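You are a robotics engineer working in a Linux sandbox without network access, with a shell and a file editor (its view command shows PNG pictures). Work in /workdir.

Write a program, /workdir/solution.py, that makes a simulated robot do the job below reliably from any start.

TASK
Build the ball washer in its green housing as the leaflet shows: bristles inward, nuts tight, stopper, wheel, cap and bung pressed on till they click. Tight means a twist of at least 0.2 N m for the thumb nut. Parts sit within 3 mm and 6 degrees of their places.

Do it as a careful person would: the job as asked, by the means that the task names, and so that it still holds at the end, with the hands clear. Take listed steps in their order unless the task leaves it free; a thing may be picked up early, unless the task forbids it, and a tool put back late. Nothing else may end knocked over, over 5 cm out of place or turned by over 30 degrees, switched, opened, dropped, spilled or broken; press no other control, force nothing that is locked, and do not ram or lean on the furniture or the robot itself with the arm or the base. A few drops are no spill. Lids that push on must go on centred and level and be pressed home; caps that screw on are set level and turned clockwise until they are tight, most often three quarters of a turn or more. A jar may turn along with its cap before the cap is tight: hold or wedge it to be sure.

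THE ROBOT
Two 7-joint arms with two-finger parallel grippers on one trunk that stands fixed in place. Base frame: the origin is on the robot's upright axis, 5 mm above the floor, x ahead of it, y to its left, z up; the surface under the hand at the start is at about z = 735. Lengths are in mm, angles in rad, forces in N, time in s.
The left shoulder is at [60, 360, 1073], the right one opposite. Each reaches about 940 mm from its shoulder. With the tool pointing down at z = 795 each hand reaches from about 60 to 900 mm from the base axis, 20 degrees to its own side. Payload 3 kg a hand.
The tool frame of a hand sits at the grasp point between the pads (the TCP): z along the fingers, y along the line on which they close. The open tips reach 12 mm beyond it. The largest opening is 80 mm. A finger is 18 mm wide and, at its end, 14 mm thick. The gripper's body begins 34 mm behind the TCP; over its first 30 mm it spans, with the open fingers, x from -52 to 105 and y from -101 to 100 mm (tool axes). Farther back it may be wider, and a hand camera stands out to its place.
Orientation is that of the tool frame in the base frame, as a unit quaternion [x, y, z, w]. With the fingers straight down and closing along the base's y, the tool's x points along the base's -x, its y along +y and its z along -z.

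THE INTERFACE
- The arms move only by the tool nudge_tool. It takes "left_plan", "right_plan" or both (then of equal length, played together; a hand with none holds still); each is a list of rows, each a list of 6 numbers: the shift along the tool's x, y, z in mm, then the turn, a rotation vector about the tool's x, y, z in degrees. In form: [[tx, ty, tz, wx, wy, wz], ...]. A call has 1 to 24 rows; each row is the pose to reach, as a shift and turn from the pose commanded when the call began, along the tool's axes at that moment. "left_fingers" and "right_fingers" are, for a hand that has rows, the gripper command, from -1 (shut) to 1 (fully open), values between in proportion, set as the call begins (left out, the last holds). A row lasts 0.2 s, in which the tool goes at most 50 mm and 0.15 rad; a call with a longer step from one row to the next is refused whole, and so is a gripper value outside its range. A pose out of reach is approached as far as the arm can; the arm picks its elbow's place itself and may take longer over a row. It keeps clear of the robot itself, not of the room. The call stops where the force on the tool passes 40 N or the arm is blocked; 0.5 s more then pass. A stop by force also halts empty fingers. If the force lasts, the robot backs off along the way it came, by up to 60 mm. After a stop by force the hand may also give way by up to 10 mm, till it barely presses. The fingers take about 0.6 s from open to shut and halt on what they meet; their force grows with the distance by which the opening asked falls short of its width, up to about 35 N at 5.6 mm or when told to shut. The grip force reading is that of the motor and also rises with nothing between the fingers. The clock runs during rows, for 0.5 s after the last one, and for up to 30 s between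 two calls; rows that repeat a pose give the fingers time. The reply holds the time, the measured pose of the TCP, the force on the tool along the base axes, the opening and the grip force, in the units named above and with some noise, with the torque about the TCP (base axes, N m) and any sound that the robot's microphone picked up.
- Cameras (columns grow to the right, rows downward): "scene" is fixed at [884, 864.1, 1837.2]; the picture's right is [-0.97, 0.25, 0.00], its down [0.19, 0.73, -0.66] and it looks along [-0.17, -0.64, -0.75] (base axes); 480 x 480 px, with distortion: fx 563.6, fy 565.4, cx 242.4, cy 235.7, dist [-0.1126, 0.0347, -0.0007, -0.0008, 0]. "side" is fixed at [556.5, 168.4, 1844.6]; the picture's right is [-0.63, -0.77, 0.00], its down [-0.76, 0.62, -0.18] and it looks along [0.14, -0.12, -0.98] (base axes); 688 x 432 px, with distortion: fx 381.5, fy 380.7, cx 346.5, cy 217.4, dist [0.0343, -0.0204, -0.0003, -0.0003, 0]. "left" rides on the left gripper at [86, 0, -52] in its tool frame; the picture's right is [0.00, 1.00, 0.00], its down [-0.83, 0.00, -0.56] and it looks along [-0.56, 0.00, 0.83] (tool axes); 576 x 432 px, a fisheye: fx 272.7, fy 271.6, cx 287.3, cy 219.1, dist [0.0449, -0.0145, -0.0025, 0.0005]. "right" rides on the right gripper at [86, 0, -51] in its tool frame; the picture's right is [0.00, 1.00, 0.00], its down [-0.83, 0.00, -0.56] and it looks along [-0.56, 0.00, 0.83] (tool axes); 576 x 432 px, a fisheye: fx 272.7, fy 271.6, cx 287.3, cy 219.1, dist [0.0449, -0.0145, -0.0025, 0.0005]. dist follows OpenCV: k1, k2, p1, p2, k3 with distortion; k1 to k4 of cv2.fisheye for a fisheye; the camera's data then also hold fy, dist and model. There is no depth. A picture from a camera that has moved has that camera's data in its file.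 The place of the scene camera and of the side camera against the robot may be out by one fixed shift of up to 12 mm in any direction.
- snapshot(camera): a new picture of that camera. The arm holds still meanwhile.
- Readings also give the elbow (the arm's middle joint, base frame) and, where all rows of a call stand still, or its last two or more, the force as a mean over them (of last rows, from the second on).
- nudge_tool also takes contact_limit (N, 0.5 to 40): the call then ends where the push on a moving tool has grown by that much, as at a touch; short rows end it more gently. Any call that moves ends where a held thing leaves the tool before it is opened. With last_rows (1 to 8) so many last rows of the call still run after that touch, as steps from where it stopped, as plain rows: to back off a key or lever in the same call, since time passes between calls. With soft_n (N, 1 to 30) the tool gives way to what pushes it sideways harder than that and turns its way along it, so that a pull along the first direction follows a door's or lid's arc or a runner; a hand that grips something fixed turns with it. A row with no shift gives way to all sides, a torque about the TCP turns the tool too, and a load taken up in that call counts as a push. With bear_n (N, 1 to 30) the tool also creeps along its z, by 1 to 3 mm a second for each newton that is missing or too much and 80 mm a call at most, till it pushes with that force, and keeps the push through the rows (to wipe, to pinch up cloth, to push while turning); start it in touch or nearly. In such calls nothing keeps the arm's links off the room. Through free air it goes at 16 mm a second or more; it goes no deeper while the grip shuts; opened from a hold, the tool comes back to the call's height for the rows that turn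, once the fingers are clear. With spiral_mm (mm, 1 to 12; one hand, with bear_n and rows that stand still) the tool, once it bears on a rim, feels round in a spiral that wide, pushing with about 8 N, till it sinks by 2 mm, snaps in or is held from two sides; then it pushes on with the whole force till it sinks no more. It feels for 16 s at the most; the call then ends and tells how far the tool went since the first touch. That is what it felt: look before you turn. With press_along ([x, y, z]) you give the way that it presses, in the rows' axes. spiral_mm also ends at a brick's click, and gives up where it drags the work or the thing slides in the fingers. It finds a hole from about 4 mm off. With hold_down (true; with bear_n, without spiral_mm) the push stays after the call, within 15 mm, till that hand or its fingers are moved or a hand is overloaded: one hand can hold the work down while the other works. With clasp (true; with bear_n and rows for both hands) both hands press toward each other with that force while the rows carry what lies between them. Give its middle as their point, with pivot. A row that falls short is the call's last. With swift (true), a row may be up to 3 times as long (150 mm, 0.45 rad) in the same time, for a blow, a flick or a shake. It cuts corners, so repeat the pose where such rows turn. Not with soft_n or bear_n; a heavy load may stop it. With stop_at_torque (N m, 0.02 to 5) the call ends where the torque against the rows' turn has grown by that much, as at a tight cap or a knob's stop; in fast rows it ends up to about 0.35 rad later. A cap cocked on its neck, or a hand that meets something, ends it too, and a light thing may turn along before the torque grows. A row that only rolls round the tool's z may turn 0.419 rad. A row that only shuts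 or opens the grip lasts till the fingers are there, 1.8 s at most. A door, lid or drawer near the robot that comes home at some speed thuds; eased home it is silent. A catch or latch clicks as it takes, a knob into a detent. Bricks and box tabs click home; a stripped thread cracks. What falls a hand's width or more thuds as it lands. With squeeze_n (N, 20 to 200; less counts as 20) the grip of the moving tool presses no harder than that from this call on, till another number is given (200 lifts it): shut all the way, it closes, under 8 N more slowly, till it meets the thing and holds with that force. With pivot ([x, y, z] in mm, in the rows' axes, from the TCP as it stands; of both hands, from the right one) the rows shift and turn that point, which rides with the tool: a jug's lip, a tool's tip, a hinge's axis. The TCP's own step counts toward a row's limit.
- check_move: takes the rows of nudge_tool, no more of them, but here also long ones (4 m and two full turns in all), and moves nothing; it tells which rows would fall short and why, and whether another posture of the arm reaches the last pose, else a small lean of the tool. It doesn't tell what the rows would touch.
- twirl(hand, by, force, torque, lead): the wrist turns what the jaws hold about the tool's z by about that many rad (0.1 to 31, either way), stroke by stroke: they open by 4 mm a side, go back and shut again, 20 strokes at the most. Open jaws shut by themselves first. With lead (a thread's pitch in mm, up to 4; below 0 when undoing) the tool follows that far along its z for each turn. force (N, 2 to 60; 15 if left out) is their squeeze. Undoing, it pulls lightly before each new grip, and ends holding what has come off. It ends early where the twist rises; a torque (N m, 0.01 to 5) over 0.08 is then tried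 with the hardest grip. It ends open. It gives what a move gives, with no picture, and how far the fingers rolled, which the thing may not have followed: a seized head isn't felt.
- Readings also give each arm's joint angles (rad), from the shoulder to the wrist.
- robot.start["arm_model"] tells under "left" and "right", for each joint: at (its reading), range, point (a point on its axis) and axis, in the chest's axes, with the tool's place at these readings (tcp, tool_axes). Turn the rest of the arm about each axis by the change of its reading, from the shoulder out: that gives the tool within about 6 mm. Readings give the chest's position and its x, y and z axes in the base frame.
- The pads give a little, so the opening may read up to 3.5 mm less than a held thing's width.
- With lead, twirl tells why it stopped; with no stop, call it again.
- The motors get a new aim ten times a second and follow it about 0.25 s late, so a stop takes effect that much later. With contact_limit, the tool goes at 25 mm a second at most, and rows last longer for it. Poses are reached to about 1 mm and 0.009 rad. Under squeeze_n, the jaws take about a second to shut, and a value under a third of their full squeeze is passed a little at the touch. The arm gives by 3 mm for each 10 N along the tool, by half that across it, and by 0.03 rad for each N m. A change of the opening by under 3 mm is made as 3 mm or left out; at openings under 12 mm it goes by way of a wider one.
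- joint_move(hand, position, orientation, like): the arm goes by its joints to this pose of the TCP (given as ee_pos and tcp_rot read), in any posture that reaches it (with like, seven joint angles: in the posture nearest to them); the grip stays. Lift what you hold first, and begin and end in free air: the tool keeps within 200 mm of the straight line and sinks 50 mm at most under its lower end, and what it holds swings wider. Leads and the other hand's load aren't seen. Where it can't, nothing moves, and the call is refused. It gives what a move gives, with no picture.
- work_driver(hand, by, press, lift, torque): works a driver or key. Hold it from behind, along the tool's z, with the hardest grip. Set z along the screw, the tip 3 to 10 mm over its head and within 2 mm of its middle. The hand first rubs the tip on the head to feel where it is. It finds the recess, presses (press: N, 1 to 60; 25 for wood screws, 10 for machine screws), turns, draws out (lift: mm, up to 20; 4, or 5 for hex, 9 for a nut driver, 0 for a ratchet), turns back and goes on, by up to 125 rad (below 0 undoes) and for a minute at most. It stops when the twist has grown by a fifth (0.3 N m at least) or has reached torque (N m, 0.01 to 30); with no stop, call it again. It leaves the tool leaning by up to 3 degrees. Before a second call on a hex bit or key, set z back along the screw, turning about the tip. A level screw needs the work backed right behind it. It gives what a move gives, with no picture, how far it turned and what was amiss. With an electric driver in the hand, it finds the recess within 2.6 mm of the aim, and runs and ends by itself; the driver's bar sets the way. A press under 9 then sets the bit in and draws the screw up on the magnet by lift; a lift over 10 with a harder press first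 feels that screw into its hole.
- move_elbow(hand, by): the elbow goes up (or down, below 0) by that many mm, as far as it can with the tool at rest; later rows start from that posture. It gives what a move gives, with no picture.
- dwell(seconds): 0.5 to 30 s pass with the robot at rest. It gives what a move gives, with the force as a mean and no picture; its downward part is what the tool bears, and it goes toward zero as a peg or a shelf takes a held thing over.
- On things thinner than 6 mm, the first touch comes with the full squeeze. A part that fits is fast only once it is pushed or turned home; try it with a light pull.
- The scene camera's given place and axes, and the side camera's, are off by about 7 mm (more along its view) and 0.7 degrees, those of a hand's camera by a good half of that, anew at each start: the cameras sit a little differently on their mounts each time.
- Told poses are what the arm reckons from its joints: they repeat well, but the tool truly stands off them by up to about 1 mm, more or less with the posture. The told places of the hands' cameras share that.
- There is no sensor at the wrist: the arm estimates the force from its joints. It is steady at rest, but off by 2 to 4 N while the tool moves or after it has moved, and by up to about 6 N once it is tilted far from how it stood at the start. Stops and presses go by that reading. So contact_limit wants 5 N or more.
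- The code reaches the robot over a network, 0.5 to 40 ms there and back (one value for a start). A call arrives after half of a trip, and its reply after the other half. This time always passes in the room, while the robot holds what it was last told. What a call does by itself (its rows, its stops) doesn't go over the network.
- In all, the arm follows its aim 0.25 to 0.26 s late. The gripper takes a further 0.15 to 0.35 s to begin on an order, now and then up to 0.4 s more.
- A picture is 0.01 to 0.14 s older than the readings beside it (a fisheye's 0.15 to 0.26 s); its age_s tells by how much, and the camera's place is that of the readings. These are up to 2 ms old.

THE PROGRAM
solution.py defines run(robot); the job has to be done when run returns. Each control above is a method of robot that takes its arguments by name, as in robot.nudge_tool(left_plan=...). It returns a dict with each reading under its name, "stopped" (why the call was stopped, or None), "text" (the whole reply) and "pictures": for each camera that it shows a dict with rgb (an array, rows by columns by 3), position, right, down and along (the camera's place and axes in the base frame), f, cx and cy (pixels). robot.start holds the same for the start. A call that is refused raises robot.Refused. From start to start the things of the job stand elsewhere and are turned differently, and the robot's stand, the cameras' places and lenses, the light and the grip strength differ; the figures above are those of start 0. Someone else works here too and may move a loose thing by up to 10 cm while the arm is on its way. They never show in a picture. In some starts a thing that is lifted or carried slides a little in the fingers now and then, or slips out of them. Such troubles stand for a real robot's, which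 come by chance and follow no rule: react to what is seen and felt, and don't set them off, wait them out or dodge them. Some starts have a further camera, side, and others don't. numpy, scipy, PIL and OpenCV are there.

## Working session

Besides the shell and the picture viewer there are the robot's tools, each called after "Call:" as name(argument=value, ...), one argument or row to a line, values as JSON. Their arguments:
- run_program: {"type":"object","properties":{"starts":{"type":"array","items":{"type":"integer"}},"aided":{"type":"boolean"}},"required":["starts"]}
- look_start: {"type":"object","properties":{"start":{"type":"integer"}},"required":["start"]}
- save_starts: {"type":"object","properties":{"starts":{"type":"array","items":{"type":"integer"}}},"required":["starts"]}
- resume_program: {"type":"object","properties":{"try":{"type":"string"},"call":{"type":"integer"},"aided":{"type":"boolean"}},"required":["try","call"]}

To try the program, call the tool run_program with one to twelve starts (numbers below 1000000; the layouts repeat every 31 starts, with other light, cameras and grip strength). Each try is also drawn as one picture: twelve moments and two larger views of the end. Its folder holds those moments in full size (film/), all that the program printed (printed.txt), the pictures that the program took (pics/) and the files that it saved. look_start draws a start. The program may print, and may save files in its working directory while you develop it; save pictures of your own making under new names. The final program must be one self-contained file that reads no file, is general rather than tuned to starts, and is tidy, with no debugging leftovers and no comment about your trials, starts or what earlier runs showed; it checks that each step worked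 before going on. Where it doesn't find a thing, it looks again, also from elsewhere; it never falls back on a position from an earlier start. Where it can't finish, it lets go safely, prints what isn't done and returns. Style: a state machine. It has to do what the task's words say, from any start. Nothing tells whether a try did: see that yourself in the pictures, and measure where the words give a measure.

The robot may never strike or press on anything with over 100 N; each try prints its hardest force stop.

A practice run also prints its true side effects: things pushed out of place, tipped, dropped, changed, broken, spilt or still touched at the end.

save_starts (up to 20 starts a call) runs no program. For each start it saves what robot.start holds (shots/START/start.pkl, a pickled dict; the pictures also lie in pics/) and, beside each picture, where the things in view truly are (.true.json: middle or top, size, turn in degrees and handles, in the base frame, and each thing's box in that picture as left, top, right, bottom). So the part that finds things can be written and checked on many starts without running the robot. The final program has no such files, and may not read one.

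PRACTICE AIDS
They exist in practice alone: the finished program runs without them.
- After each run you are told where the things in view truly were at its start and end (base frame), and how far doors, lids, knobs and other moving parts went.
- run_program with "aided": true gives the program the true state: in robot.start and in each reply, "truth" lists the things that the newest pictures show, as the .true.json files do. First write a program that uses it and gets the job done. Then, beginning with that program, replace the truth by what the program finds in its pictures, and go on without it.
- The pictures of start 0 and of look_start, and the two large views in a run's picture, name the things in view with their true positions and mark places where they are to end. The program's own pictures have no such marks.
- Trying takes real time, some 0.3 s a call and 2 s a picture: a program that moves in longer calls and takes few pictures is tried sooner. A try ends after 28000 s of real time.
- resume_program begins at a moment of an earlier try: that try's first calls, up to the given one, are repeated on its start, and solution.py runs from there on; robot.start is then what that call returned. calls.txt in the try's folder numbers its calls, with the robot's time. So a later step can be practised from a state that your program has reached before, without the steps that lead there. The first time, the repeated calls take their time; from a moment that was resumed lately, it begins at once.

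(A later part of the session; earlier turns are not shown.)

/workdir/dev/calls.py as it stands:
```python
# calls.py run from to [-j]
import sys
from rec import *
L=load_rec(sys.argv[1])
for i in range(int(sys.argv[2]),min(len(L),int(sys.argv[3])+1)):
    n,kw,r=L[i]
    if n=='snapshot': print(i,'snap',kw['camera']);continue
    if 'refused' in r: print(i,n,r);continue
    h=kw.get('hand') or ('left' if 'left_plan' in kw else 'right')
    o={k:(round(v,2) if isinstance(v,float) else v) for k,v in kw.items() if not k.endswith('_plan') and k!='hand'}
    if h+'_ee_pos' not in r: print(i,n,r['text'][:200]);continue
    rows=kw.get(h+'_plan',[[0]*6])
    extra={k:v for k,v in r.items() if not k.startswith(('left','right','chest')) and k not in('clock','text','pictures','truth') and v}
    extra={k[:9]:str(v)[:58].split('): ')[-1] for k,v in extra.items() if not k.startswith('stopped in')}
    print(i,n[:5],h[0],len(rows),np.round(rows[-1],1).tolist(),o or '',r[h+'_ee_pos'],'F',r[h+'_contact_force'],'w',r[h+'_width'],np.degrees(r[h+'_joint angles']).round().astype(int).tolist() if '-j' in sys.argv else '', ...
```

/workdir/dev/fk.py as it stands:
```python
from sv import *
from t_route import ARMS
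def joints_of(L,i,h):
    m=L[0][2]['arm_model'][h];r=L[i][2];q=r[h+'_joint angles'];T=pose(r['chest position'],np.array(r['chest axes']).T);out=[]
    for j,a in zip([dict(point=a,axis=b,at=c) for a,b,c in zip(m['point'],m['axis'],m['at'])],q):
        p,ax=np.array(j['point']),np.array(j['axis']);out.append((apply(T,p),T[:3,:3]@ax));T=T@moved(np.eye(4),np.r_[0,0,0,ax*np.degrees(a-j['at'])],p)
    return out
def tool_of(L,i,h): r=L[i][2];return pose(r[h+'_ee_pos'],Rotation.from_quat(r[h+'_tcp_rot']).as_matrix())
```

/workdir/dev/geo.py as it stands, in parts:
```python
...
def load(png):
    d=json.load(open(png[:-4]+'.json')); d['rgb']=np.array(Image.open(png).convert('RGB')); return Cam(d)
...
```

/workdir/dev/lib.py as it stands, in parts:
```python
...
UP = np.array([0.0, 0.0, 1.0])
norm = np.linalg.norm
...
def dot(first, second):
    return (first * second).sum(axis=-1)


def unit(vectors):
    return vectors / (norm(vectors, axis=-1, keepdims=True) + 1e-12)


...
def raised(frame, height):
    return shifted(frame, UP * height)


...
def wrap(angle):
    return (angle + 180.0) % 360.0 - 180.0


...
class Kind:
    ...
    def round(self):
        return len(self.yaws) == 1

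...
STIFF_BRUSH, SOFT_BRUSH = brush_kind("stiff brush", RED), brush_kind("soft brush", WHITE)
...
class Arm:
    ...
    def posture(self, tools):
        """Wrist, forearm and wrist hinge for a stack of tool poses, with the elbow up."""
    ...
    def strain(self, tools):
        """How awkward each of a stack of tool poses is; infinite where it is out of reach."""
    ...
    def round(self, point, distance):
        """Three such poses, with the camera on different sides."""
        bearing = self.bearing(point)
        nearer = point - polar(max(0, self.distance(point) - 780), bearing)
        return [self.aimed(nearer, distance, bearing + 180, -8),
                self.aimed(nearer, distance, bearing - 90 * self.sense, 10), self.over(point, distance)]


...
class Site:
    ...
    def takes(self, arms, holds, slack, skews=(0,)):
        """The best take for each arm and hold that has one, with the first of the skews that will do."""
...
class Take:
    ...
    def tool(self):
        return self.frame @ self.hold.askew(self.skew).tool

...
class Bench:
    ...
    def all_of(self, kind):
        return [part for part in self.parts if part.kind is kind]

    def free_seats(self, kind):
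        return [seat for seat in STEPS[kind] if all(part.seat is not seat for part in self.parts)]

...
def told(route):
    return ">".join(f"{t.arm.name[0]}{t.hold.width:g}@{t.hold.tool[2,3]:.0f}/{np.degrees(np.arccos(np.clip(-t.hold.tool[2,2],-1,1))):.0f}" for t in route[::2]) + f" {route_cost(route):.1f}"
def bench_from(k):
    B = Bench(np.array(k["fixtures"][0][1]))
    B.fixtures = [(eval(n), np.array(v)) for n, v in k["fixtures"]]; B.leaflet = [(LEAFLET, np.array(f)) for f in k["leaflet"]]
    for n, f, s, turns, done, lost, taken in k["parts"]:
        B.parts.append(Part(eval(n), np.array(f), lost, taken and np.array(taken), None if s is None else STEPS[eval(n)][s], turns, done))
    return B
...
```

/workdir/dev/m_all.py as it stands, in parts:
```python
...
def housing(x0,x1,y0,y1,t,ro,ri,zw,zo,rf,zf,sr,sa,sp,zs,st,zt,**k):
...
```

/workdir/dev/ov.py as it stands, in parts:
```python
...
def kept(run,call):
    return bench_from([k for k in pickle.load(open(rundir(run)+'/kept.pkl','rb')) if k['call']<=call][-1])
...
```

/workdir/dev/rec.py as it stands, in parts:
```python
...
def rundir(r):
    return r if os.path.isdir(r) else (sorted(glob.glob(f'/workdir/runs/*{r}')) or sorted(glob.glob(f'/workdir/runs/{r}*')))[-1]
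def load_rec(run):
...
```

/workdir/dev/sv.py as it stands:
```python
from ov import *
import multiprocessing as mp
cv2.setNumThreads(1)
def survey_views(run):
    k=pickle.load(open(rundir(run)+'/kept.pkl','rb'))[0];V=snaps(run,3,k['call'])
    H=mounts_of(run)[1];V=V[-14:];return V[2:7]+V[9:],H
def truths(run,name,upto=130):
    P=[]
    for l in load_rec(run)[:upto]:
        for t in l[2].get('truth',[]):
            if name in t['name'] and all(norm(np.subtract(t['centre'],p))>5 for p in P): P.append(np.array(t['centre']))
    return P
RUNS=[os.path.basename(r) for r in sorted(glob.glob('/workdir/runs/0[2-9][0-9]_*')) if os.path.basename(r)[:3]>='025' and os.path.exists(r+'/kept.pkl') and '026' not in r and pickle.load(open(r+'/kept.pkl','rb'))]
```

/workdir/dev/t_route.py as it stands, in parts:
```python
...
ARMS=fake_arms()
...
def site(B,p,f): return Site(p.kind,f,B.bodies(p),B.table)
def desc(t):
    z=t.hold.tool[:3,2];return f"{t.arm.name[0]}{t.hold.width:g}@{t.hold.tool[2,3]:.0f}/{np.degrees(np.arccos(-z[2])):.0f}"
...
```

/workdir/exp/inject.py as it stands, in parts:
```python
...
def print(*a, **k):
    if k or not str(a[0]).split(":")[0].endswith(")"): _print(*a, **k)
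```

```bash
cd /workdir/dev && cat > t_121.py <<'E'
from t_route import *
from fk import tool_of
def detail(arm,tools):
    wrist, forearm, hinge = arm.posture(tools)
    across, closing, along = np.moveaxis(tools[:, :3, :3], -1, 0)
    out = np.cross(along, hinge)
    stretch = norm(wrist - arm.shoulder, axis=1)
    roll = np.degrees(np.arctan2(dot(closing, out), -dot(across, out)))
    r2 = np.abs(wrap(arm.sense * roll + 45))
    bend = np.degrees(np.arctan2(dot(forearm, out), dot(forearm, along)))
    skew = np.degrees(np.abs(dot(along, unit(np.cross(UP, wrist - arm.shoulder)))))
    return np.round([stretch[0],roll[0],r2[0],bend[0],skew[0],arm.strain(tools)[0]],1).tolist()
if __name__=='__main__':
    run='035_start121'
    K=pickle.load(open(rundir(run)+'/kept.pkl','rb'))
    k=[k for k in K if k['call']==270][0]
    B=bench_from(k)
    kind=SOFT_BRUSH
    loose=[p for p in B.all_of(kind) if p.seat is None]
    for seat in B.free_seats(kind):
        places=B.site(loose[0],B.housing@seat).takes(ARMS,kind.holds,kind.drop)
        print('seat',seat[:2,3].round(),[(desc(t),round(t.cost,1)) for t in sorted(places,key=lambda t:t.cost)][:40])
        for p in loose:
            picks=B.site(p,p.frame).takes(ARMS,kind.holds,2)
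            R=sorted(([a,b] for a in picks for b in places if a.arm is b.arm and a.hold is b.hold),key=route_cost)
            print(' part',p.frame[:2,3].round())
            for r in R[:5]: print('   ',told(r),detail(r[0].arm,r[0].tool[None]),detail(r[0].arm,raised(r[0].tool,100)[None]),detail(r[1].arm,r[1].tool[None]))
    L=load_rec(run)
    for i in (271,272,278,279): print(i,detail(ARMS[1],tool_of(L,i,'left')[None]),np.degrees(L[i][2]['left_joint angles']).round())
    print(np.degrees(L[0][2]['arm_model']['left']['range']).round())
E
python t_121.py
```

```text
seat [ 0. 64.] [('l30@63/0', np.float64(0.1)), ('l12@63/0', np.float64(0.1)), ('l12@63/0', np.float64(0.2)), ('l12@64/8', np.float64(0.4)), ('l12@64/8', np.float64(0.5)), ('l30@64/8', np.float64(0.5)), ('l30@64/8', np.float64(0.5)), ('l12@64/8', np.float64(0.5)), ('l12@64/8', np.float64(0.6)), ('l12@65/15', np.float64(0.7)), ('l12@65/15', np.float64(0.7)), ('l12@65/15', np.float64(0.8)), ('l12@65/15', np.float64(0.8)), ('l30@65/15', np.float64(0.9)), ('l30@65/15', np.float64(1.0)), ('l30@65/20', np.float64(1.2)), ('l12@65/20', np.float64(1.2)), ('l30@63/0', np.float64(1.3)), ('l30@64/8', np.float64(1.4)), ('l30@66/25', np.float64(1.4)), ('l30@65/15', np.float64(1.5)), ('l30@65/20', np.float64(1.6)), ('l12@65/20', np.float64(1.7)), ('l12@66/25', np.float64(1.8)), ('l30@66/25', np.float64(2.0)), ('l30@64/8', np.float64(2.1)), ('l12@66/30', np.float64(2.4)), ('l12@66/35', np.float64(2.9)), ('r12@66/40', np.float64(4.1)), ('r12@66/35', np.float64(4.2))]
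 part [ 697. -224.]
    l12@66/35 7.1 [711.3, -113.7, 158.7, 40.6, 23.5, 3.2] [700.4, -116.1, 161.1, 43.9, 23.6, 2.7] [575.0, 100.7, 55.7, 7.5, 8.8, 0.5]
 part [ 702. -271.]
seat [-55. -32.] [('l12@63/0', np.float64(0.0)), ('r30@63/0', np.float64(0.1)), ('r12@63/0', np.float64(0.1)), ('l30@63/0', np.float64(0.2)), ('l30@63/0', np.float64(0.2)), ('r12@63/0', np.float64(0.3)), ('r30@63/0', np.float64(0.3)), ('r30@64/8', np.float64(0.3)), ('l12@64/8', np.float64(0.4)), ('l12@64/8', np.float64(0.4)), ('r30@64/8', np.float64(0.5)), ('r30@65/15', np.float64(0.5)), ('r12@64/8', np.float64(0.6)), ('l30@64/8', np.float64(0.6)), ('l30@64/8', np.float64(0.6)), ('r12@64/8', np.float64(0.6)), ('l30@64/8', np.float64(0.6)), ('l30@64/8', np.float64(0.7)), ('l12@65/15', np.float64(0.7)), ('r30@65/15', np.float64(0.8)), ('r12@64/8', np.float64(0.8)), ('l12@65/15', np.float64(0.9)), ('r30@65/20', np.float64(0.9)), ('l30@65/15', np.float64(1.0)), ('l30@65/15', np.float64(1.0)), ('l30@65/15', np.float64(1.0)), ('r12@64/8', np.float64(1.0)), ('r30@66/25', np.float64(1.1)), ('l30@65/15', np.float64(1.1)), ('r12@65/15', np.float64(1.1)), ('l30@65/20', np.float64(1.2)), ('l30@65/20', np.float64(1.3)), ('r30@66/30', np.float64(1.5)), ('r12@65/20', np.float64(1.5)), ('l30@66/25', np.float64(1.5)), ('r12@65/15', np.float64(1.5)), ('l30@66/25', np.float64(1.5)), ('r12@65/15', np.float64(1.6)), ('l12@65/20', np.float64(1.6)), ('l30@66/30', np.float64(1.8))]
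 part [ 697. -224.]
    r12@63/0 0.3 [567.5, -83.2, 38.2, 37.1, 0.0, 0.1] [564.5, -83.2, 38.2, 47.0, 0.0, 0.1] [694.9, 89.5, 134.5, 59.6, 0.0, 0.3]
    r12@63/0 0.7 [567.5, 96.8, 141.8, 37.1, 0.0, 0.6] [564.5, 96.8, 141.8, 47.0, 0.0, 0.6] [694.9, -90.5, 45.5, 59.6, 0.0, 0.1]
    r12@64/8 1.3 [572.0, -73.7, 28.7, 39.8, 7.9, 0.3] [569.2, -75.5, 30.5, 49.3, 7.9, 0.3] [695.8, 83.9, 128.9, 60.6, 8.0, 0.5]
    r12@64/8 1.3 [565.6, 86.7, 131.7, 36.8, 7.9, 0.5] [562.1, 88.6, 133.6, 46.5, 7.9, 0.5] [695.3, -84.8, 39.8, 60.3, 8.0, 0.3]
    r30@63/0 1.3 [567.5, -173.2, 128.2, 37.1, 0.0, 0.3] [564.5, -173.2, 128.2, 47.0, 0.0, 0.3] [694.9, -0.5, 44.5, 59.6, 0.0, 0.1]
 part [ 702. -271.]
    r12@63/0 0.4 [563.6, -87.4, 42.4, 36.7, 0.0, 0.1] [560.6, -87.4, 42.4, 46.5, 0.0, 0.1] [694.9, 89.5, 134.5, 59.6, 0.0, 0.3]
    r12@63/0 0.5 [563.6, 92.6, 137.6, 36.7, 0.0, 0.4] [560.6, 92.6, 137.6, 46.5, 0.0, 0.4] [694.9, -90.5, 45.5, 59.6, 0.0, 0.1]
    r12@64/8 1.3 [563.7, 82.5, 127.5, 37.3, 8.0, 0.5] [560.4, 84.4, 129.4, 47.0, 8.0, 0.5] [695.3, -84.8, 39.8, 60.3, 8.0, 0.3]
    r12@64/8 1.3 [566.2, -77.5, 32.5, 38.4, 8.0, 0.3] [563.1, -79.4, 34.4, 48.1, 8.0, 0.3] [695.8, 83.9, 128.9, 60.6, 8.0, 0.5]
    r30@63/0 1.4 [563.6, -177.4, 132.4, 36.7, 0.0, 0.3] [560.6, -177.4, 132.4, 46.5, 0.0, 0.3] [694.9, -0.5, 44.5, 59.6, 0.0, 0.1]
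271 [680.1, 166.8, 121.8, 41.2, 17.0, 0.8] [   6.   67.   45.   64.  -30.   42. -144.]
272 [700.3, -118.8, 163.8, 43.0, 23.2, 2.8] [   8.   99.   96.   49.  -83.   59. -209.]
278 [483.5, 156.1, 111.1, 35.5, 17.7, 0.8] [  17.   15.   10.  123.   28.   34. -157.]
279 [694.4, -117.0, 162.0, 42.0, 23.4, 2.4] [   6.   94.   87.   54.  -74.   55. -209.]
[[-164.  164.]
 [ -99.   99.]
 [-164.  164.]
 [   6.  174.]
 [-164.  164.]
 [ -33.  179.]
 [-209.  119.]]
```

```bash
cd /workdir/dev && cat > t_lim.py <<'E'
from t_121 import *
rows=[]
for d in sorted(glob.glob('/workdir/runs/03[1-5]*')):
    try: L=pickle.load(open(d+'/rec.pkl','rb'))
    except Exception: continue
    for i,(n,kw,r) in enumerate(L):
        if n!='nudge_tool' or 'refused' in r: continue
        h='left' if 'left_plan' in kw else 'right'; a=ARMS[h=='left']
        T=tool_of(L,i,h)
        if T[2,2]>-0.6: continue
        q=np.degrees(r[h+'_joint angles']); R=np.degrees(L[0][2]['arm_model'][h]['range']) if 'arm_model' in L[0][2] else None
        if R is None: continue
        m=np.minimum(q-R[:,0],R[:,1]-q)
        rows.append((d[-12:],i,h,*detail(a,T[None]),m.min(),m.argmin(),m[6],'out of reach' in r['text'],q[2]))
pickle.dump(rows,open('lim.pkl','wb'))
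print(len(rows))
seen=set()
for r in rows:
    if (r[9]<6 or r[12]) and (r[0],r[1]//40) not in seen:
        seen.add((r[0],r[1]//40)); print(*[round(float(x),1) if not isinstance(x,str) else x for x in r])
E
python t_lim.py | tail -70
```

```text
54718
/031_start50 300.0 left 507.3 102.5 57.5 33.7 30.9 inf 0.1 0.0 127.3 0.0 -116.2
/031_start50 320.0 left 507.9 102.5 57.5 33.4 30.7 inf 0.4 0.0 128.7 0.0 -116.0
/032_start47 1397.0 right 238.8 1.1 46.1 9.4 0.1 inf 4.8 3.0 125.4 0.0 18.9
/032_start47 1400.0 right 237.9 1.0 46.0 9.4 0.1 inf 4.6 3.0 125.6 0.0 18.7
/032_start50 123.0 right 222.4 -17.7 27.3 22.8 0.6 inf 4.9 3.0 158.6 0.0 51.9
/032_start50 164.0 right 223.3 -18.1 26.9 22.9 0.3 inf 2.7 3.0 153.8 0.0 26.8
/032_start50 216.0 right 221.3 -17.9 27.1 22.2 0.5 inf 2.5 3.0 154.3 0.0 27.6
/032_start50 263.0 right 220.8 -18.4 26.6 22.2 0.3 inf 2.3 3.0 154.4 0.0 26.8
/032_start50 314.0 right 223.3 -19.3 25.7 22.5 0.2 inf 2.7 3.0 154.8 0.0 26.7
/032_start50 329.0 right 170.5 -16.5 28.5 11.9 0.0 inf 0.2 3.0 141.4 1.0 86.3
/032_start50 363.0 right 220.1 -18.0 27.0 21.6 0.4 inf 2.2 3.0 154.1 0.0 26.6
/033_start35 525.0 left 689.0 -116.8 161.8 10.9 10.0 2.0 5.1 6.0 5.1 0.0 32.9
/033_start35 569.0 left 689.1 -116.4 161.4 11.2 10.2 1.9 5.6 6.0 5.6 0.0 33.8
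/033_start35 617.0 left 689.0 -115.8 160.8 10.8 10.1 1.9 4.8 6.0 4.8 0.0 33.1
/033_start35 657.0 left 688.9 -115.9 160.9 11.2 10.3 1.9 5.1 6.0 5.1 0.0 34.1
/033_start41 1734.0 right 674.4 109.9 154.9 21.5 19.5 1.9 0.7 6.0 0.7 0.0 45.9
/033_start43 678.0 left 696.5 -0.6 45.6 50.2 0.2 0.2 1.5 2.0 125.6 0.0 162.5
/033_start43 680.0 left 696.0 -0.6 45.6 49.8 0.2 0.2 4.1 2.0 126.6 0.0 159.9
/033_start50 470.0 right 242.3 -0.4 44.6 22.0 0.0 0.1 5.4 3.0 112.2 0.0 -13.2
/033_start50 483.0 right 244.0 -6.6 38.4 10.4 0.2 0.1 5.6 3.0 119.8 0.0 -15.0
/033_start50 552.0 right 242.8 0.8 45.8 22.3 0.4 0.1 5.6 3.0 108.6 0.0 -18.3
/033_start50 567.0 right 240.4 -1.2 43.8 8.6 0.4 0.2 4.9 3.0 116.2 0.0 -11.4
/033_start50 642.0 right 241.5 -0.2 44.8 21.5 0.1 0.1 5.5 3.0 108.5 0.0 -19.5
/033_start50 766.0 right 243.3 0.1 45.1 22.6 0.1 0.1 5.4 3.0 117.4 0.0 -2.7
034_start110 653.0 right 528.6 116.2 161.2 3.9 3.7 2.0 0.9 6.0 0.9 0.0 17.7
034_start110 1491.0 right 665.9 106.2 151.2 23.4 21.1 1.7 5.2 6.0 5.2 0.0 54.3
034_start111 1355.0 left 487.9 -101.3 146.3 12.8 13.2 1.3 0.4 6.0 0.4 0.0 37.7
034_start113 1623.0 left 329.4 22.7 22.3 56.9 0.3 0.1 2.4 0.0 120.3 0.0 141.0
034_start116 2383.0 right 330.3 -22.6 22.4 57.0 0.1 0.0 2.5 0.0 120.3 0.0 140.9
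034_start116 2421.0 right 680.5 -4.7 40.3 44.2 0.3 0.1 1.6 2.0 132.1 0.0 162.4
034_start116 2446.0 right 696.4 -88.3 43.3 71.2 9.8 0.5 4.3 2.0 114.4 0.0 159.7
034_start116 2488.0 right 556.8 -0.7 44.3 38.9 0.4 0.1 0.3 2.0 127.1 0.0 163.7
034_start116 2540.0 right 568.6 -112.4 67.4 -7.2 8.5 1.1 0.5 6.0 0.5 1.0 163.2
034_start116 2844.0 left 433.3 0.5 44.5 23.8 0.1 0.1 1.9 2.0 127.5 0.0 162.1
034_start116 2892.0 left 432.7 0.7 44.3 23.7 0.4 0.1 1.6 2.0 127.7 0.0 162.4
034_start116 2943.0 left 433.4 0.6 44.4 23.9 0.4 0.1 1.4 2.0 127.4 0.0 162.6
034_start116 2960.0 left 330.5 22.9 22.1 57.1 0.3 0.1 2.8 0.0 120.3 0.0 140.7
035_start118 1284.0 right 662.8 107.9 152.9 24.0 21.2 1.8 5.2 6.0 5.2 0.0 53.8
035_start119 1089.0 left 613.0 -95.9 140.9 20.4 20.2 1.2 1.4 6.0 1.4 0.0 47.5
035_start121 272.0 left 700.3 -118.8 163.8 43.0 23.2 2.8 -0.2 6.0 -0.2 1.0 96.4
035_start121 280.0 left 693.3 -119.5 164.5 45.1 23.4 2.5 1.1 6.0 1.1 0.0 84.9
035_start121 321.0 left 694.9 -117.3 162.3 41.9 23.5 2.4 0.4 6.0 0.4 1.0 89.2
035_start122 1491.0 right 665.1 100.1 145.1 21.5 20.8 1.4 5.1 6.0 5.1 0.0 52.4
035_start123 1367.0 right 666.6 105.6 150.6 23.4 21.4 1.7 5.8 6.0 5.8 0.0 54.4
```

```bash
cd /workdir && grep -n -A32 "== seal ring" runs/035_start122/notes.txt | cut -c1-150 | head -60; echo; grep -A26 "== groove" runs/035_start129/notes.txt | cut -c1-170 | head -40; cd dev; python - <<'E'
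from rec import *
for r in (120,122,124,129):
    L=load_rec(f'035_start{r}')
    for i,(n,kw,rep) in enumerate(L):
        s=str(rep.get('stopped'))
        if 'force' in s and 'contact' not in s and 'torque' not in s: print(r,i,s[:100],{k:v for k,v in kw.items() if 'plan' not in k})
E
```

```text
91:[485] == seal ring [0.0, 0.0] r8.1@16/0 0.9
92-[494] seen [-0.1, 0.2, -0.3] 0.89 0.93
93-[498] width 6.1 8.1 0 0.0
94-[500] held [0.1, 0.2, -0.1] [0.2, 0.2, 1.3] 0.74 0.73
95-[504] held [0.0, 0.1, -0.0] [-0.1, 0.0, 0.4] 0.69 0.67
96-[504] goal [-0.0, -0.1, -0.1] 0.66
97-[508] held [0.0, 0.0, 0.0] [-0.1, 0.0, 0.0] 0.59 0.6
98-[508] goal [0.3, 0.3, 0.3] 0.61
99-[512] insert 8.64 13.78 [0.3, 0.5, 1.0]
100-[520] held [0.0, -0.0, -0.1] [-0.2, 0.0, 0.0] 0.71 0.7
101-[520] goal [0.2, 0.0, 0.0] 0.66
102-[524] held [0.0, -0.0, 0.1] [-0.1, 0.0, 0.0] 0.6 0.6
103-[524] goal [0.1, -0.2, 0.1] 0.67
104-[528] insert 8.71 13.84 [1.2, -0.1, 0.4]
105-[536] held [-0.0, 0.0, -0.0] [-0.2, 0.0, -0.0] 0.71 0.71
106-[536] goal [0.1, -0.1, -0.1] 0.67
107-[540] held [0.0, -0.0, 0.0] [-0.1, 0.0, 0.0] 0.62 0.62
108-[540] goal [0.2, 0.3, 0.2] 0.64
109-[544] insert 8.74 13.74 [0.6, 1.2, 1.1]
110-[546] TROUBLE INSERT it doesn't go in ['stops so far: 2, the hardest at 40 N']
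111-[587] hunt seal ring [855.7, -230.8, 736.9] 1.39 [855.5, -230.7, 732.7] 0.0
112:[587] == seal ring [0.0, 0.0] r8.1@16/0 0.9
113-[594] seen [-0.0, -0.0, -0.2] 0.84 0.92
114-[600] width 6.1 8.1 0 0.0
115-[602] held [0.1, 0.3, -0.0] [0.1, 0.2, 1.1] 0.74 0.73
116-[606] held [0.0, 0.1, -0.0] [-0.1, 0.1, 0.3] 0.7 0.7
117-[606] goal [0.1, 0.1, 0.0] 0.68
118-[608] held [0.0, 0.0, 0.0] [-0.0, 0.0, 0.0] 0.6 0.6
119-[608] goal [0.2, -0.1, 0.2] 0.69
120-[612] insert 9.25 10.51 [-0.8, 0.1, 4.0]
121-[616] verify [-0.6, -0.4, -0.4] 1.23 0.76
122-[616] == rotor brush [0.0, 0.0] r10@71/8 0.7
123-[624] seen [-0.8, -0.9, 0.0] 0.8 0.88
124-[628] width 9.9 10 0 0.0
125-[630] held [-0.1, -0.2, -0.1] [0.1, -0.1, -0.0] 0.63 0.6
126-[635] held [0.0, 0.3, 0.1] [0.0, -0.0, -0.0] 0.64 0.67
127-[635] goal [0.2, -0.5, -0.0] 0.7
128-[639] held [-0.1, 0.1, -0.3] [-0.1, -0.1, 0.0] 0.61 0.62
129-[639] goal [0.1, 0.1, 0.2] 0.66
130-[643] insert 0.0 -0.08 [1.5, 1.1, 1.5]
131-[647] verify [-0.1, -0.5, 0.9] 1.29 0.86
132-[647] == cover [0.0, 0.0] l34@40/0 0.8
133-[660] seen [0.1, -0.3, 0.3] 0.86 0.84
134-[665] width 33.6 34 0 0.0
135-[667] held [0.1, 0.1, -0.4] [-0.2, -0.1, 0.4] 0.86 0.86
136-[673] held [0.1, 0.0, 0.1] [0.1, -0.0, 0.0] 0.83 0.83
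137-[673] goal [0.2, -0.0, -0.0] 0.73
138-[677] held [0.0, 0.0, -0.0] [-0.0, -0.0, -0.0] 0.84 0.84
139-[677] goal [-0.1, -0.0, 0.0] 0.74
140-[681] insert 0.0 0.33 [-0.5, -0.5, -3.4]
141-[685] verify [0.8, 0.4, 0.1] 0.25 0.88
142-[685] == thumb nut [98.9, 0.0] l26@18/30 2.5
143-[692] seen [-0.4, -1.0, -0.0] 0.57 1.0
144-[698] width 25.0 26 0 0.0

[1166] == groove brush [-101.9, -91.8] l20.8@67/0 0.0
[1179] seen [-0.7, -0.3, 0.0] 0.5 0.12
[1185] width 20.9 20.8 0 0.0
[1187] held [0.0, 0.3, 0.1] [-0.1, 0.0, -0.0] 0.22 0.32
[1192] held [0.0, 0.0, 0.0] [-0.0, -0.0, -0.0] 0.04 0.08
[1192] goal [-1.2, -0.4, -0.0] 0.64
[1196] held [0.0, 0.0, -0.0] [-0.0, 0.0, -0.0] 0.07 0.12
[1196] goal [-0.0, -0.3, 0.0] 0.67
[1200] insert 0.0 -5.76 [-2.0, -2.3, 2.2]
[1204] verify [-0.5, 0.5, -2.2] 0.5 0.05
[1219] verify [0.5, 0.5, 2.1] 0.57 0.13
[1219] TROUBLE VERIFY it doesn't sit in its place ['stops so far: 1, the hardest at 40 N']
[1252] hunt groove brush [778.4, 119.2, 847.8] 0.18 [686.7, 72.3, 827.9] 76.18
[1308] hunt groove brush [649.6, 222.2, 791.2] 0.79 [650.4, 223.6, 751.5] 0.0
[1308] == groove brush [-101.9, -91.8] l20.8@67/0 0.0
[1317] seen [0.3, -0.7, 0.0] 0.55 0.09
[1323] width 20.9 20.8 0 0.0
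[1325] held [0.0, -0.0, 0.1] [0.1, -0.1, -0.0] 0.56 0.56
[1329] held [0.0, -0.1, 0.1] [-0.0, -0.0, -0.0] 0.53 0.53
[1329] goal [-1.5, -0.5, -0.0] 0.64
[1333] held [-0.0, -0.0, 0.0] [0.0, -0.0, -0.0] 0.53 0.53
[1333] goal [0.7, 0.1, 0.0] 0.6
[1337] insert 0.0 0.05 [-1.2, -2.5, 1.0]
[1341] verify [-0.0, 0.5, 0.5] 0.28 0.72
[1341] == towel post [91.8, -99.9] r13.6@79/30 4.2
[1354] seen [1.5, 0.7, 0.0] 0.68 1.0
[1359] width 14.0 13.6 0 0.0
[1361] held [-0.0, -0.3, -0.1] [-0.1, 0.0, -0.2] 0.33 0.43
[1366] held [-0.0, -0.1, -0.2] [-0.0, 0.1, -0.1] 0.45 0.53
[1366] goal [0.5, -1.0, -0.2] 0.76
[1368] held [-0.0, 0.0, -0.1] [0.0, 0.1, 0.0] 0.51 0.55
[1368] goal [-0.2, 0.1, 0.1] 0.75
[1372] insert 0.0 -1.36 [-0.3, 2.5, -0.6]
[1376] verify [-0.5, 0.5, 0.1] 0.33 0.84
[1376] == cap [0.0, 0.0] l26@20/0 0.5
[1390] seen [0.2, -0.3, -0.0] 0.8 1.0
[1395] width 24.4 26 0 0.0
[1397] held [0.0, -0.1, 0.1] [0.0, 0.0, -0.0] 0.65 0.65
[1402] held [0.0, -0.0, 0.1] [0.0, 0.0, 0.0] 0.65 0.65
[1402] goal [0.1, -1.2, 0.6] 0.91
120 116 stopped in row 22 (left hand): the force on the tool changed by as much as was asked; the commanded  {'contact_limit': 7}
120 153 stopped in row 24 (right hand): the force on the tool changed by as much as was asked; the commanded {'contact_limit': 7}
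120 188 stopped in row 23 (right hand): the force on the tool changed by as much as was asked; the commanded {'contact_limit': 7}
120 218 stopped in row 23 (right hand): the force on the tool changed by as much as was asked; the commanded {'contact_limit': 7}
120 248 stopped in row 24 (right hand): the force on the tool changed by as much as was asked; the commanded {'contact_limit': 7}
120 281 stopped in row 24 (right hand): the force on the tool changed by as much as was asked; the commanded {'contact_limit': 7}
120 317 stopped in row 22 (right hand): the force on the tool changed by as much as was asked; the commanded {'contact_limit': 7}
120 425 stopped in row 10 (right hand): the force on the tool changed by as much as was asked; the commanded {'contact_limit': 7}
120 459 stopped in row 12 (left hand): the force on the tool changed by as much as was asked; the commanded  {'contact_limit': 7}
120 498 stopped in row 6 (right hand): the force on the tool changed by as much as was asked; the commanded  {'contact_limit': 7}
120 526 stopped in row 6 (right hand): the force on the tool changed by as much as was asked; the commanded  {'contact_limit': 7}
120 558 stopped in row 5 (right hand): the force on the tool changed by as much as was asked; the commanded  {'contact_limit': 7}
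120 1036 stopped in row 5 (right hand): the force on the tool changed by as much as was asked; the commanded  {'contact_limit': 7}
120 1101 stopped in row 11 (right hand): the force on the tool changed by as much as was asked; the commanded {'contact_limit': 7}
120 1135 stopped in row 10 (right hand): the force on the tool changed by as much as was asked; the commanded {'contact_limit': 7}
120 1170 stopped in row 16 (right hand): the force on the tool changed by as much as was asked; the commanded {'contact_limit': 7}
120 1204 stopped in row 6 (right hand): the force on the tool changed by as much as was asked; the commanded  {'contact_limit': 7}
120 1237 stopped in row 5 (left hand): the force on the tool changed by as much as was asked; the commanded p {'contact_limit': 7}
120 1239 stopped in row 4 (left hand): the force on the tool passed its limit at 40 N (the readings are from  {'bear_n': 30, 'press_along': [0.2519176035505918, 0.018054974968648302, 0.9675802493334642]}
122 119 stopped in row 4 (left hand): the force on the tool changed by as much as was asked; the commanded p {'contact_limit': 7}
122 152 stopped in row 24 (left hand): the force on the tool changed by as much as was asked; the commanded  {'contact_limit': 7}
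122 217 stopped in row 9 (right hand): the force on the tool passed its limit at 40 N (the readings are from {'contact_limit': 6}
122 218 stopped in row 13 (right hand): the force on the tool passed its limit at 40 N (the readings are fro {'bear_n': 6, 'press_along': [-0.26440112223293943, -0.0030657290711961563, 0.9644079260703039]}
122 311 stopped in row 19 (left hand): the force on the tool changed by as much as was asked; the commanded  {'contact_limit': 7}
122 350 stopped in row 24 (right hand): the force on the tool changed by as much as was asked; the commanded {'contact_limit': 7}
122 400 stopped in row 24 (right hand): the force on the tool changed by as much as was asked; the commanded {'contact_limit': 7}
122 447 stopped in row 24 (right hand): the force on the tool changed by as much as was asked; the commanded {'contact_limit': 7}
122 481 stopped in row 22 (right hand): the force on the tool changed by as much as was asked; the commanded {'contact_limit': 7}
122 512 stopped in row 4 (right hand): the force on the tool changed by as much as was asked; the commanded  {'contact_limit': 7}
122 528 stopped in row 4 (right hand): the force on the tool changed by as much as was asked; the commanded  {'contact_limit': 7}
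122 544 stopped in row 5 (right hand): the force on the tool changed by as much as was asked; the commanded  {'contact_limit': 7}
122 552 stopped in row 16 (right hand): the force on the tool changed by as much as was asked; the commanded {'contact_limit': 6}
122 643 stopped in row 10 (right hand): the force on the tool changed by as much as was asked; the commanded {'contact_limit': 7}
122 681 stopped in row 13 (left hand): the force on the tool changed by as much as was asked; the commanded  {'contact_limit': 7}
122 713 stopped in row 4 (left hand): the force on the tool changed by as much as was asked; the commanded p {'contact_limit': 7}
122 743 stopped in row 5 (left hand): the force on the tool changed by as much as was asked; the commanded p {'contact_limit': 7}
122 777 stopped in row 6 (right hand): the force on the tool changed by as much as was asked; the commanded  {'contact_limit': 7}
122 1327 stopped in row 5 (right hand): the force on the tool changed by as much as was asked; the commanded  {'contact_limit': 7}
122 1363 stopped in row 23 (left hand): the force on the tool changed by as much as was asked; the commanded  {'contact_limit': 7}
122 1400 stopped in row 12 (right hand): the force on the tool changed by as much as was asked; the commanded {'contact_limit': 7}
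122 1451 stopped in row 11 (left hand): the force on the tool changed by as much as was asked; the commanded  {'contact_limit': 7}
122 1491 stopped in row 17 (right hand): the force on the tool changed by as much as was asked; the commanded {'contact_limit': 7}
122 1530 stopped in row 8 (left hand): the force on the tool changed by as much as was asked; the commanded p {'contact_limit': 7}
122 1563 stopped in row 5 (left hand): the force on the tool changed by as much as was asked; the commanded p {'contact_limit': 7}
122 1565 stopped in row 4 (left hand): the force on the tool passed its limit at 44 N (the readings are from  {'bear_n': 30, 'press_along': [0.24599908550525834, 0.004552462882419381, 0.9692593693188014]}
124 169 stopped in row 23 (right hand): the force on the tool changed by as much as was asked; the commanded {'contact_limit': 7}
124 206 stopped in row 23 (right hand): the force on the tool changed by as much as was asked; the commanded {'contact_limit': 7}
124 238 stopped in row 24 (right hand): the force on the tool changed by as much as was asked; the commanded {'contact_limit': 7}
124 268 stopped in row 24 (right hand): the force on the tool changed by as much as was asked; the commanded {'contact_limit': 7}
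124 300 stopped in row 23 (right hand): the force on the tool changed by as much as was asked; the commanded {'contact_limit': 7}
124 334 stopped in row 24 (right hand): the force on the tool changed by as much as was asked; the commanded {'contact_limit': 7}
124 399 stopped in row 11 (right hand): the force on the tool changed by as much as was asked; the commanded {'contact_limit': 7}
124 482 stopped in row 12 (left hand): the force on the tool changed by as much as was asked; the commanded  {'contact_limit': 7}
124 484 stopped in row 1 (left hand): the force on the tool passed its limit at 40 N (the readings are from  {'left_fingers': 0.1499999999999999}
124 514 stopped in row 6 (right hand): the force on the tool changed by as much as was asked; the commanded  {'contact_limit': 7}
124 549 stopped in row 5 (left hand): the force on the tool changed by as much as was asked; the commanded p {'contact_limit': 7}
124 586 stopped in row 5 (right hand): the force on the tool changed by as much as was asked; the commanded  {'contact_limit': 7}
124 1130 stopped in row 7 (right hand): the force on the tool changed by as much as was asked; the commanded  {'contact_limit': 7}
124 1165 stopped in row 16 (right hand): the force on the tool changed by as much as was asked; the commanded {'contact_limit': 7}
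124 1197 stopped in row 11 (right hand): the force on the tool changed by as much as was asked; the commanded {'contact_limit': 7}
124 1229 stopped in row 15 (left hand): the force on the tool changed by as much as was asked; the commanded  {'contact_limit': 7}
124 1262 stopped in row 17 (right hand): the force on the tool changed by as much as was asked; the commanded {'contact_limit': 7}
124 1290 stopped in row 8 (right hand): the force on the tool changed by as much as was asked; the commanded  {'contact_limit': 7}
124 1323 stopped in row 5 (left hand): the force on the tool changed by as much as was asked; the commanded p {'contact_limit': 7}
129 118 stopped in row 22 (left hand): the force on the tool changed by as much as was asked; the commanded  {'contact_limit': 7}
129 189 stopped in row 23 (right hand): the force on the tool changed by as much as was asked; the commanded {'contact_limit': 7}
129 221 stopped in row 7 (right hand): the force on the tool changed by as much as was asked; the commanded  {'contact_limit': 7}
129 252 stopped in row 23 (right hand): the force on the tool changed by as much as was asked; the commanded {'contact_limit': 7}
129 285 stopped in row 24 (right hand): the force on the tool changed by as much as was asked; the commanded {'contact_limit': 7}
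129 319 stopped in row 24 (right hand): the force on the tool changed by as much as was asked; the commanded {'contact_limit': 7}
129 383 stopped in row 11 (right hand): the force on the tool changed by as much as was asked; the commanded {'contact_limit': 7}
129 420 stopped in row 13 (left hand): the force on the tool changed by as much as was asked; the commanded  {'contact_limit': 7}
129 459 stopped in row 5 (right hand): the force on the tool changed by as much as was asked; the commanded  {'contact_limit': 7}
129 507 stopped in row 5 (left hand): the force on the tool changed by as much as was asked; the commanded p {'contact_limit': 7}
129 541 stopped in row 5 (right hand): the force on the tool changed by as much as was asked; the commanded  {'contact_limit': 7}
129 1098 stopped in row 7 (right hand): the force on the tool changed by as much as was asked; the commanded  {'contact_limit': 7}
129 1131 stopped in row 17 (right hand): the force on the tool changed by as much as was asked; the commanded {'contact_limit': 7}
129 1161 stopped in row 12 (right hand): the force on the tool changed by as much as was asked; the commanded {'contact_limit': 7}
129 1185 stopped in row 1 (left hand): the force on the tool passed its limit at 40 N (the readings are from  {'left_fingers': -1.0}
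129 1337 stopped in row 14 (left hand): the force on the tool changed by as much as was asked; the commanded  {'contact_limit': 7}
129 1372 stopped in row 17 (right hand): the force on the tool changed by as much as was asked; the commanded {'contact_limit': 7}
129 1410 stopped in row 6 (left hand): the force on the tool changed by as much as was asked; the commanded p {'contact_limit': 7}
129 1443 stopped in row 5 (left hand): the force on the tool changed by as much as was asked; the commanded p {'contact_limit': 7}
```

```bash
cd /workdir/dev && python calls.py 035_start129 1182 1190 | cut -c1-190; echo; python calls.py 035_start124 481 486 | cut -c1-190; echo; python calls.py 035_start122 214 219 | cut -c1-210; echo; python calls.py 035_start122 510 513 | cut -c1-190;  python calls.py 035_start122 610 614 | cut -c1-190; echo;  python calls.py 035_start120 1237 1243 | cut -c1-230; cd ..; for f in runs/03[245]*; do grep -A12 "== seal ring" $f/notes.txt | grep insert | awk '{printf "%s/%s ", $3,$4}'; done
```

```text
1182 nudge l 3 [0.2, 0.3, 0.3, 0.2, -0.2, -0.0]  [649.9, 222.7, 845.3] F [0.1, -2.8, 0.8] w 33.2   
1183 nudge l 3 [-0.1, 0.4, 0.3, 0.1, 0.3, -0.0]  [650.6, 223.2, 844.4] F [0.3, -2.1, 1.4] w 33.2   
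1184 nudge l 9 [-0.1, -0.5, 25.9, 0.2, -0.2, -0.0] {'contact_limit': 8} [650.1, 223.1, 818.5] F [-0.8, -2.3, 1.6] w 33.2   
1185 nudge l 1 [-0.0, 0.0, 0.0, 0.0, -0.0, -0.0] {'left_fingers': -1.0} [650.4, 222.2, 818.9] F [-1.2, -2.8, 1.3] w 20.9   {'stopped': 'the force on the tool passed', 'stops so ': '1, the ha
1186 nudge l 6 [-0.0, -0.2, -25.0, -0.0, 0.0, -0.0]  [650.8, 222.4, 843.7] F [-2.2, -1.7, -0.5] w 20.9   {'stops so ': '1, the hardest at 40 N'}
1187 snap left
1188 nudge l 15 [-219.8, -196.6, -35.3, -0.3, 0.1, 37.6]  [645.9, -72.6, 881.0] F [-1.9, -0.8, -0.3] w 20.9   {'stops so ': '1, the hardest at 40 N'}
1189 nudge l 3 [0.3, 0.2, 7.5, 0.1, 0.3, 0.3]  [646.3, -71.7, 873.9] F [-0.2, -2.3, -0.1] w 20.9   {'stops so ': '1, the hardest at 40 N'}
1190 nudge l 3 [-0.6, -0.2, 0.4, -0.1, -0.1, -0.2]  [645.5, -72.3, 872.8] F [-0.9, -2.5, 0.2] w 20.9   {'stops so ': '1, the hardest at 40 N'}

481 nudge l 3 [-0.6, -0.5, 0.3, -0.1, 0.0, 0.2]  [770.4, -43.7, 865.6] F [1.1, 0.9, -0.7] w 33.3   
482 nudge l 12 [6.8, 1.2, 26.1, -0.2, 0.0, 0.2] {'contact_limit': 7} [771.8, -42.5, 844.8] F [1.2, -0.9, -0.7] w 33.3   {'stopped': 'the force on the tool chang'}
483 nudge l 2 [0.0, 0.0, 0.0, -0.0, 0.0, -0.0]  [771.5, -42.9, 845.8] F [1.8, -0.1, 0.6] w 33.1   
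484 nudge l 1 [0.0, -0.0, 0.0, -0.0, 0.0, 0.0] {'left_fingers': 0.15} [771.0, -42.9, 846.1] F [1.7, 0.1, 1.2] w 46.1   {'stopped': 'the force on the tool passed', 'stops so ': '1, the hardes
485 nudge l 8 [-11.6, -0.0, -43.5, -0.0, 0.0, -0.0]  [771.2, -42.8, 889.8] F [0.9, -0.2, -1.0] w 46.1   {'stops so ': '1, the hardest at 40 N'}
486 snap left

214 nudge r 13 [-14.0, 0.6, 52.0, 0.3, 0.2, -0.1] {'contact_limit': 12} [692.9, -87.9, 788.8] F [-0.5, -0.2, 2.0] w 0.0   
215 nudge r 3 [0.2, 0.4, 0.1, -0.1, -0.4, 0.4] {'contact_limit': 12} [693.7, -88.8, 789.1] F [0.6, 0.8, 1.0] w 0.0   
216 nudge r 3 [-0.3, -0.8, 0.3, -0.2, 0.3, -0.3] {'contact_limit': 12} [693.2, -88.2, 789.1] F [0.7, 0.9, 0.1] w 0.0   
217 nudge r 12 [-7.0, -0.1, 26.5, 0.3, 0.2, -0.1] {'contact_limit': 6} [693.4, -87.7, 771.8] F [0.1, -1.0, 0.6] w 0.0   {'stopped': 'the force on the tool passe', 'stops so ': '1, the hardest at 40 N'}
218 nudge r 24 [-0.6, 71.1, 0.1, 0.0, 0.0, 0.0] {'bear_n': 6, 'press_along': [-0.26440112223293943, -0.0030657290711961563, 0.9644079260703039]} [705.5, -118.8, 769.9] F [0.6, -0.9, 1.7] w 0.0   {'stopped': 'th
219 nudge r 7 [10.6, 0.1, -38.6, 0.0, 0.0, 0.0]  [705.2, -118.5, 809.6] F [-0.2, 0.0, -0.1] w 0.0   {'stops so ': '2, the hardest at 40 N'}

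510 nudge r 3 [-0.4, -0.7, 0.7, 0.1, -0.1, -0.2]  [676.5, 24.4, 817.5] F [-0.4, 0.5, 1.0] w 6.1   {'stops so ': '2, the hardest at 40 N'}
511 nudge r 3 [-0.0, 0.2, -0.5, -0.3, 0.1, 0.3]  [676.3, 24.6, 818.3] F [0.2, 0.3, 1.2] w 6.1   {'stops so ': '2, the hardest at 40 N'}
512 nudge r 5 [0.2, -0.0, 8.6, 0.2, -0.2, -0.2] {'contact_limit': 7} [676.3, 24.8, 814.8] F [0.3, 0.5, 1.0] w 6.1   {'stopped': 'the force on the tool chang', 'stops so ': '2, the hardest at
513 snap right
610 nudge r 3 [0.2, 0.1, 0.2, -0.1, 0.1, 0.2]  [676.4, 23.8, 817.7] F [1.0, 0.0, 0.7] w 6.1   {'stops so ': '2, the hardest at 40 N'}
611 nudge r 3 [0.2, 0.1, 0.3, -0.1, 0.1, 0.2]  [676.3, 23.8, 817.5] F [0.7, -0.2, 0.7] w 6.1   {'stops so ': '2, the hardest at 40 N'}
612 nudge r 5 [0.2, 0.0, 7.8, -0.1, 0.1, -0.2] {'contact_limit': 7} [676.2, 23.8, 811.2] F [-0.8, 0.1, 4.0] w 6.1   {'stops so ': '2, the hardest at 40 N'}
613 nudge r 2 [-0.0, 0.0, -0.9, 0.0, -0.0, -0.0]  [676.2, 23.8, 811.2] F [-0.2, 0.5, 3.2] w 6.1   {'stops so ': '2, the hardest at 40 N'}
614 nudge r 1 [0.0, 0.0, -0.0, 0.0, 0.0, 0.0] {'right_fingers': -0.6} [675.7, 24.1, 811.2] F [-0.9, 0.6, 3.5] w 15.7   {'stops so ': '2, the hardest at 40 N'}

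1237 nudge l 9 [4.7, -0.6, 18.9, -0.0, -0.1, 0.1] {'contact_limit': 7} [661.3, 32.0, 794.3] F [-2.1, 0.0, 0.1] w 15.0   {'stopped': 'the force on the tool change'}
1238 nudge l 10 [-0.0, 0.0, 0.0, -0.0, 0.0, -0.0] {'bear_n': 10, 'press_along': [0.25783785297848416, 0.0009923612194838866, 0.9661876923200043], 'spiral_mm': 4} [661.1, 31.6, 790.7] F [-0.8, -1.9, -1.1] w 15.0   {'stopped': 'it s
1239 nudge l 10 [0.0, -0.0, 0.0, 0.0, 0.0, 0.0] {'bear_n': 30, 'press_along': [0.2519176035505918, 0.018054974968648302, 0.9675802493334642]} [660.9, 31.7, 786.4] F [-2.3, -1.3, -0.6] w 15.0   {'stopped': 'the force on the tool pa
1240 nudge l 2 [-0.0, 0.0, 0.0, -0.0, 0.0, -0.0]  [660.9, 31.7, 786.4] F [-2.7, -1.1, -0.4] w 15.0   {'stops so ': '1, the hardest at 40 N'}
1241 nudge l 1 [0.0, 0.0, 0.0, -0.0, -0.0, -0.0] {'left_fingers': -0.31} [660.9, 31.7, 786.4] F [-2.1, -1.3, -0.5] w 28.0   {'stops so ': '1, the hardest at 40 N'}
1242 nudge l 8 [-11.3, -0.8, -43.5, -0.0, 0.0, -0.0]  [661.4, 31.8, 831.4] F [-1.1, -0.8, -0.6] w 28.0   {'stops so ': '1, the hardest at 40 N'}
1243 snap left
8.46/9.78 9.28/14.45 9.05/14.03 9.04/10.63 8.74/10.33 8.63/10.42 8.39/9.11 8.71/13.91 8.89/13.34 8.57/10.43 8.18/11.13 8.34/12.94 8.58/13.81 8.96/10.95 8.78/10.73 9.78/11.0 9.04/10.32 8.64/13.78 9.25/10.51 4.42/12.42 8.72/10.92 8.57/10.56 8.8/9.5 9.28/12.37 8.31/10.05 8.66/10.03 
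```

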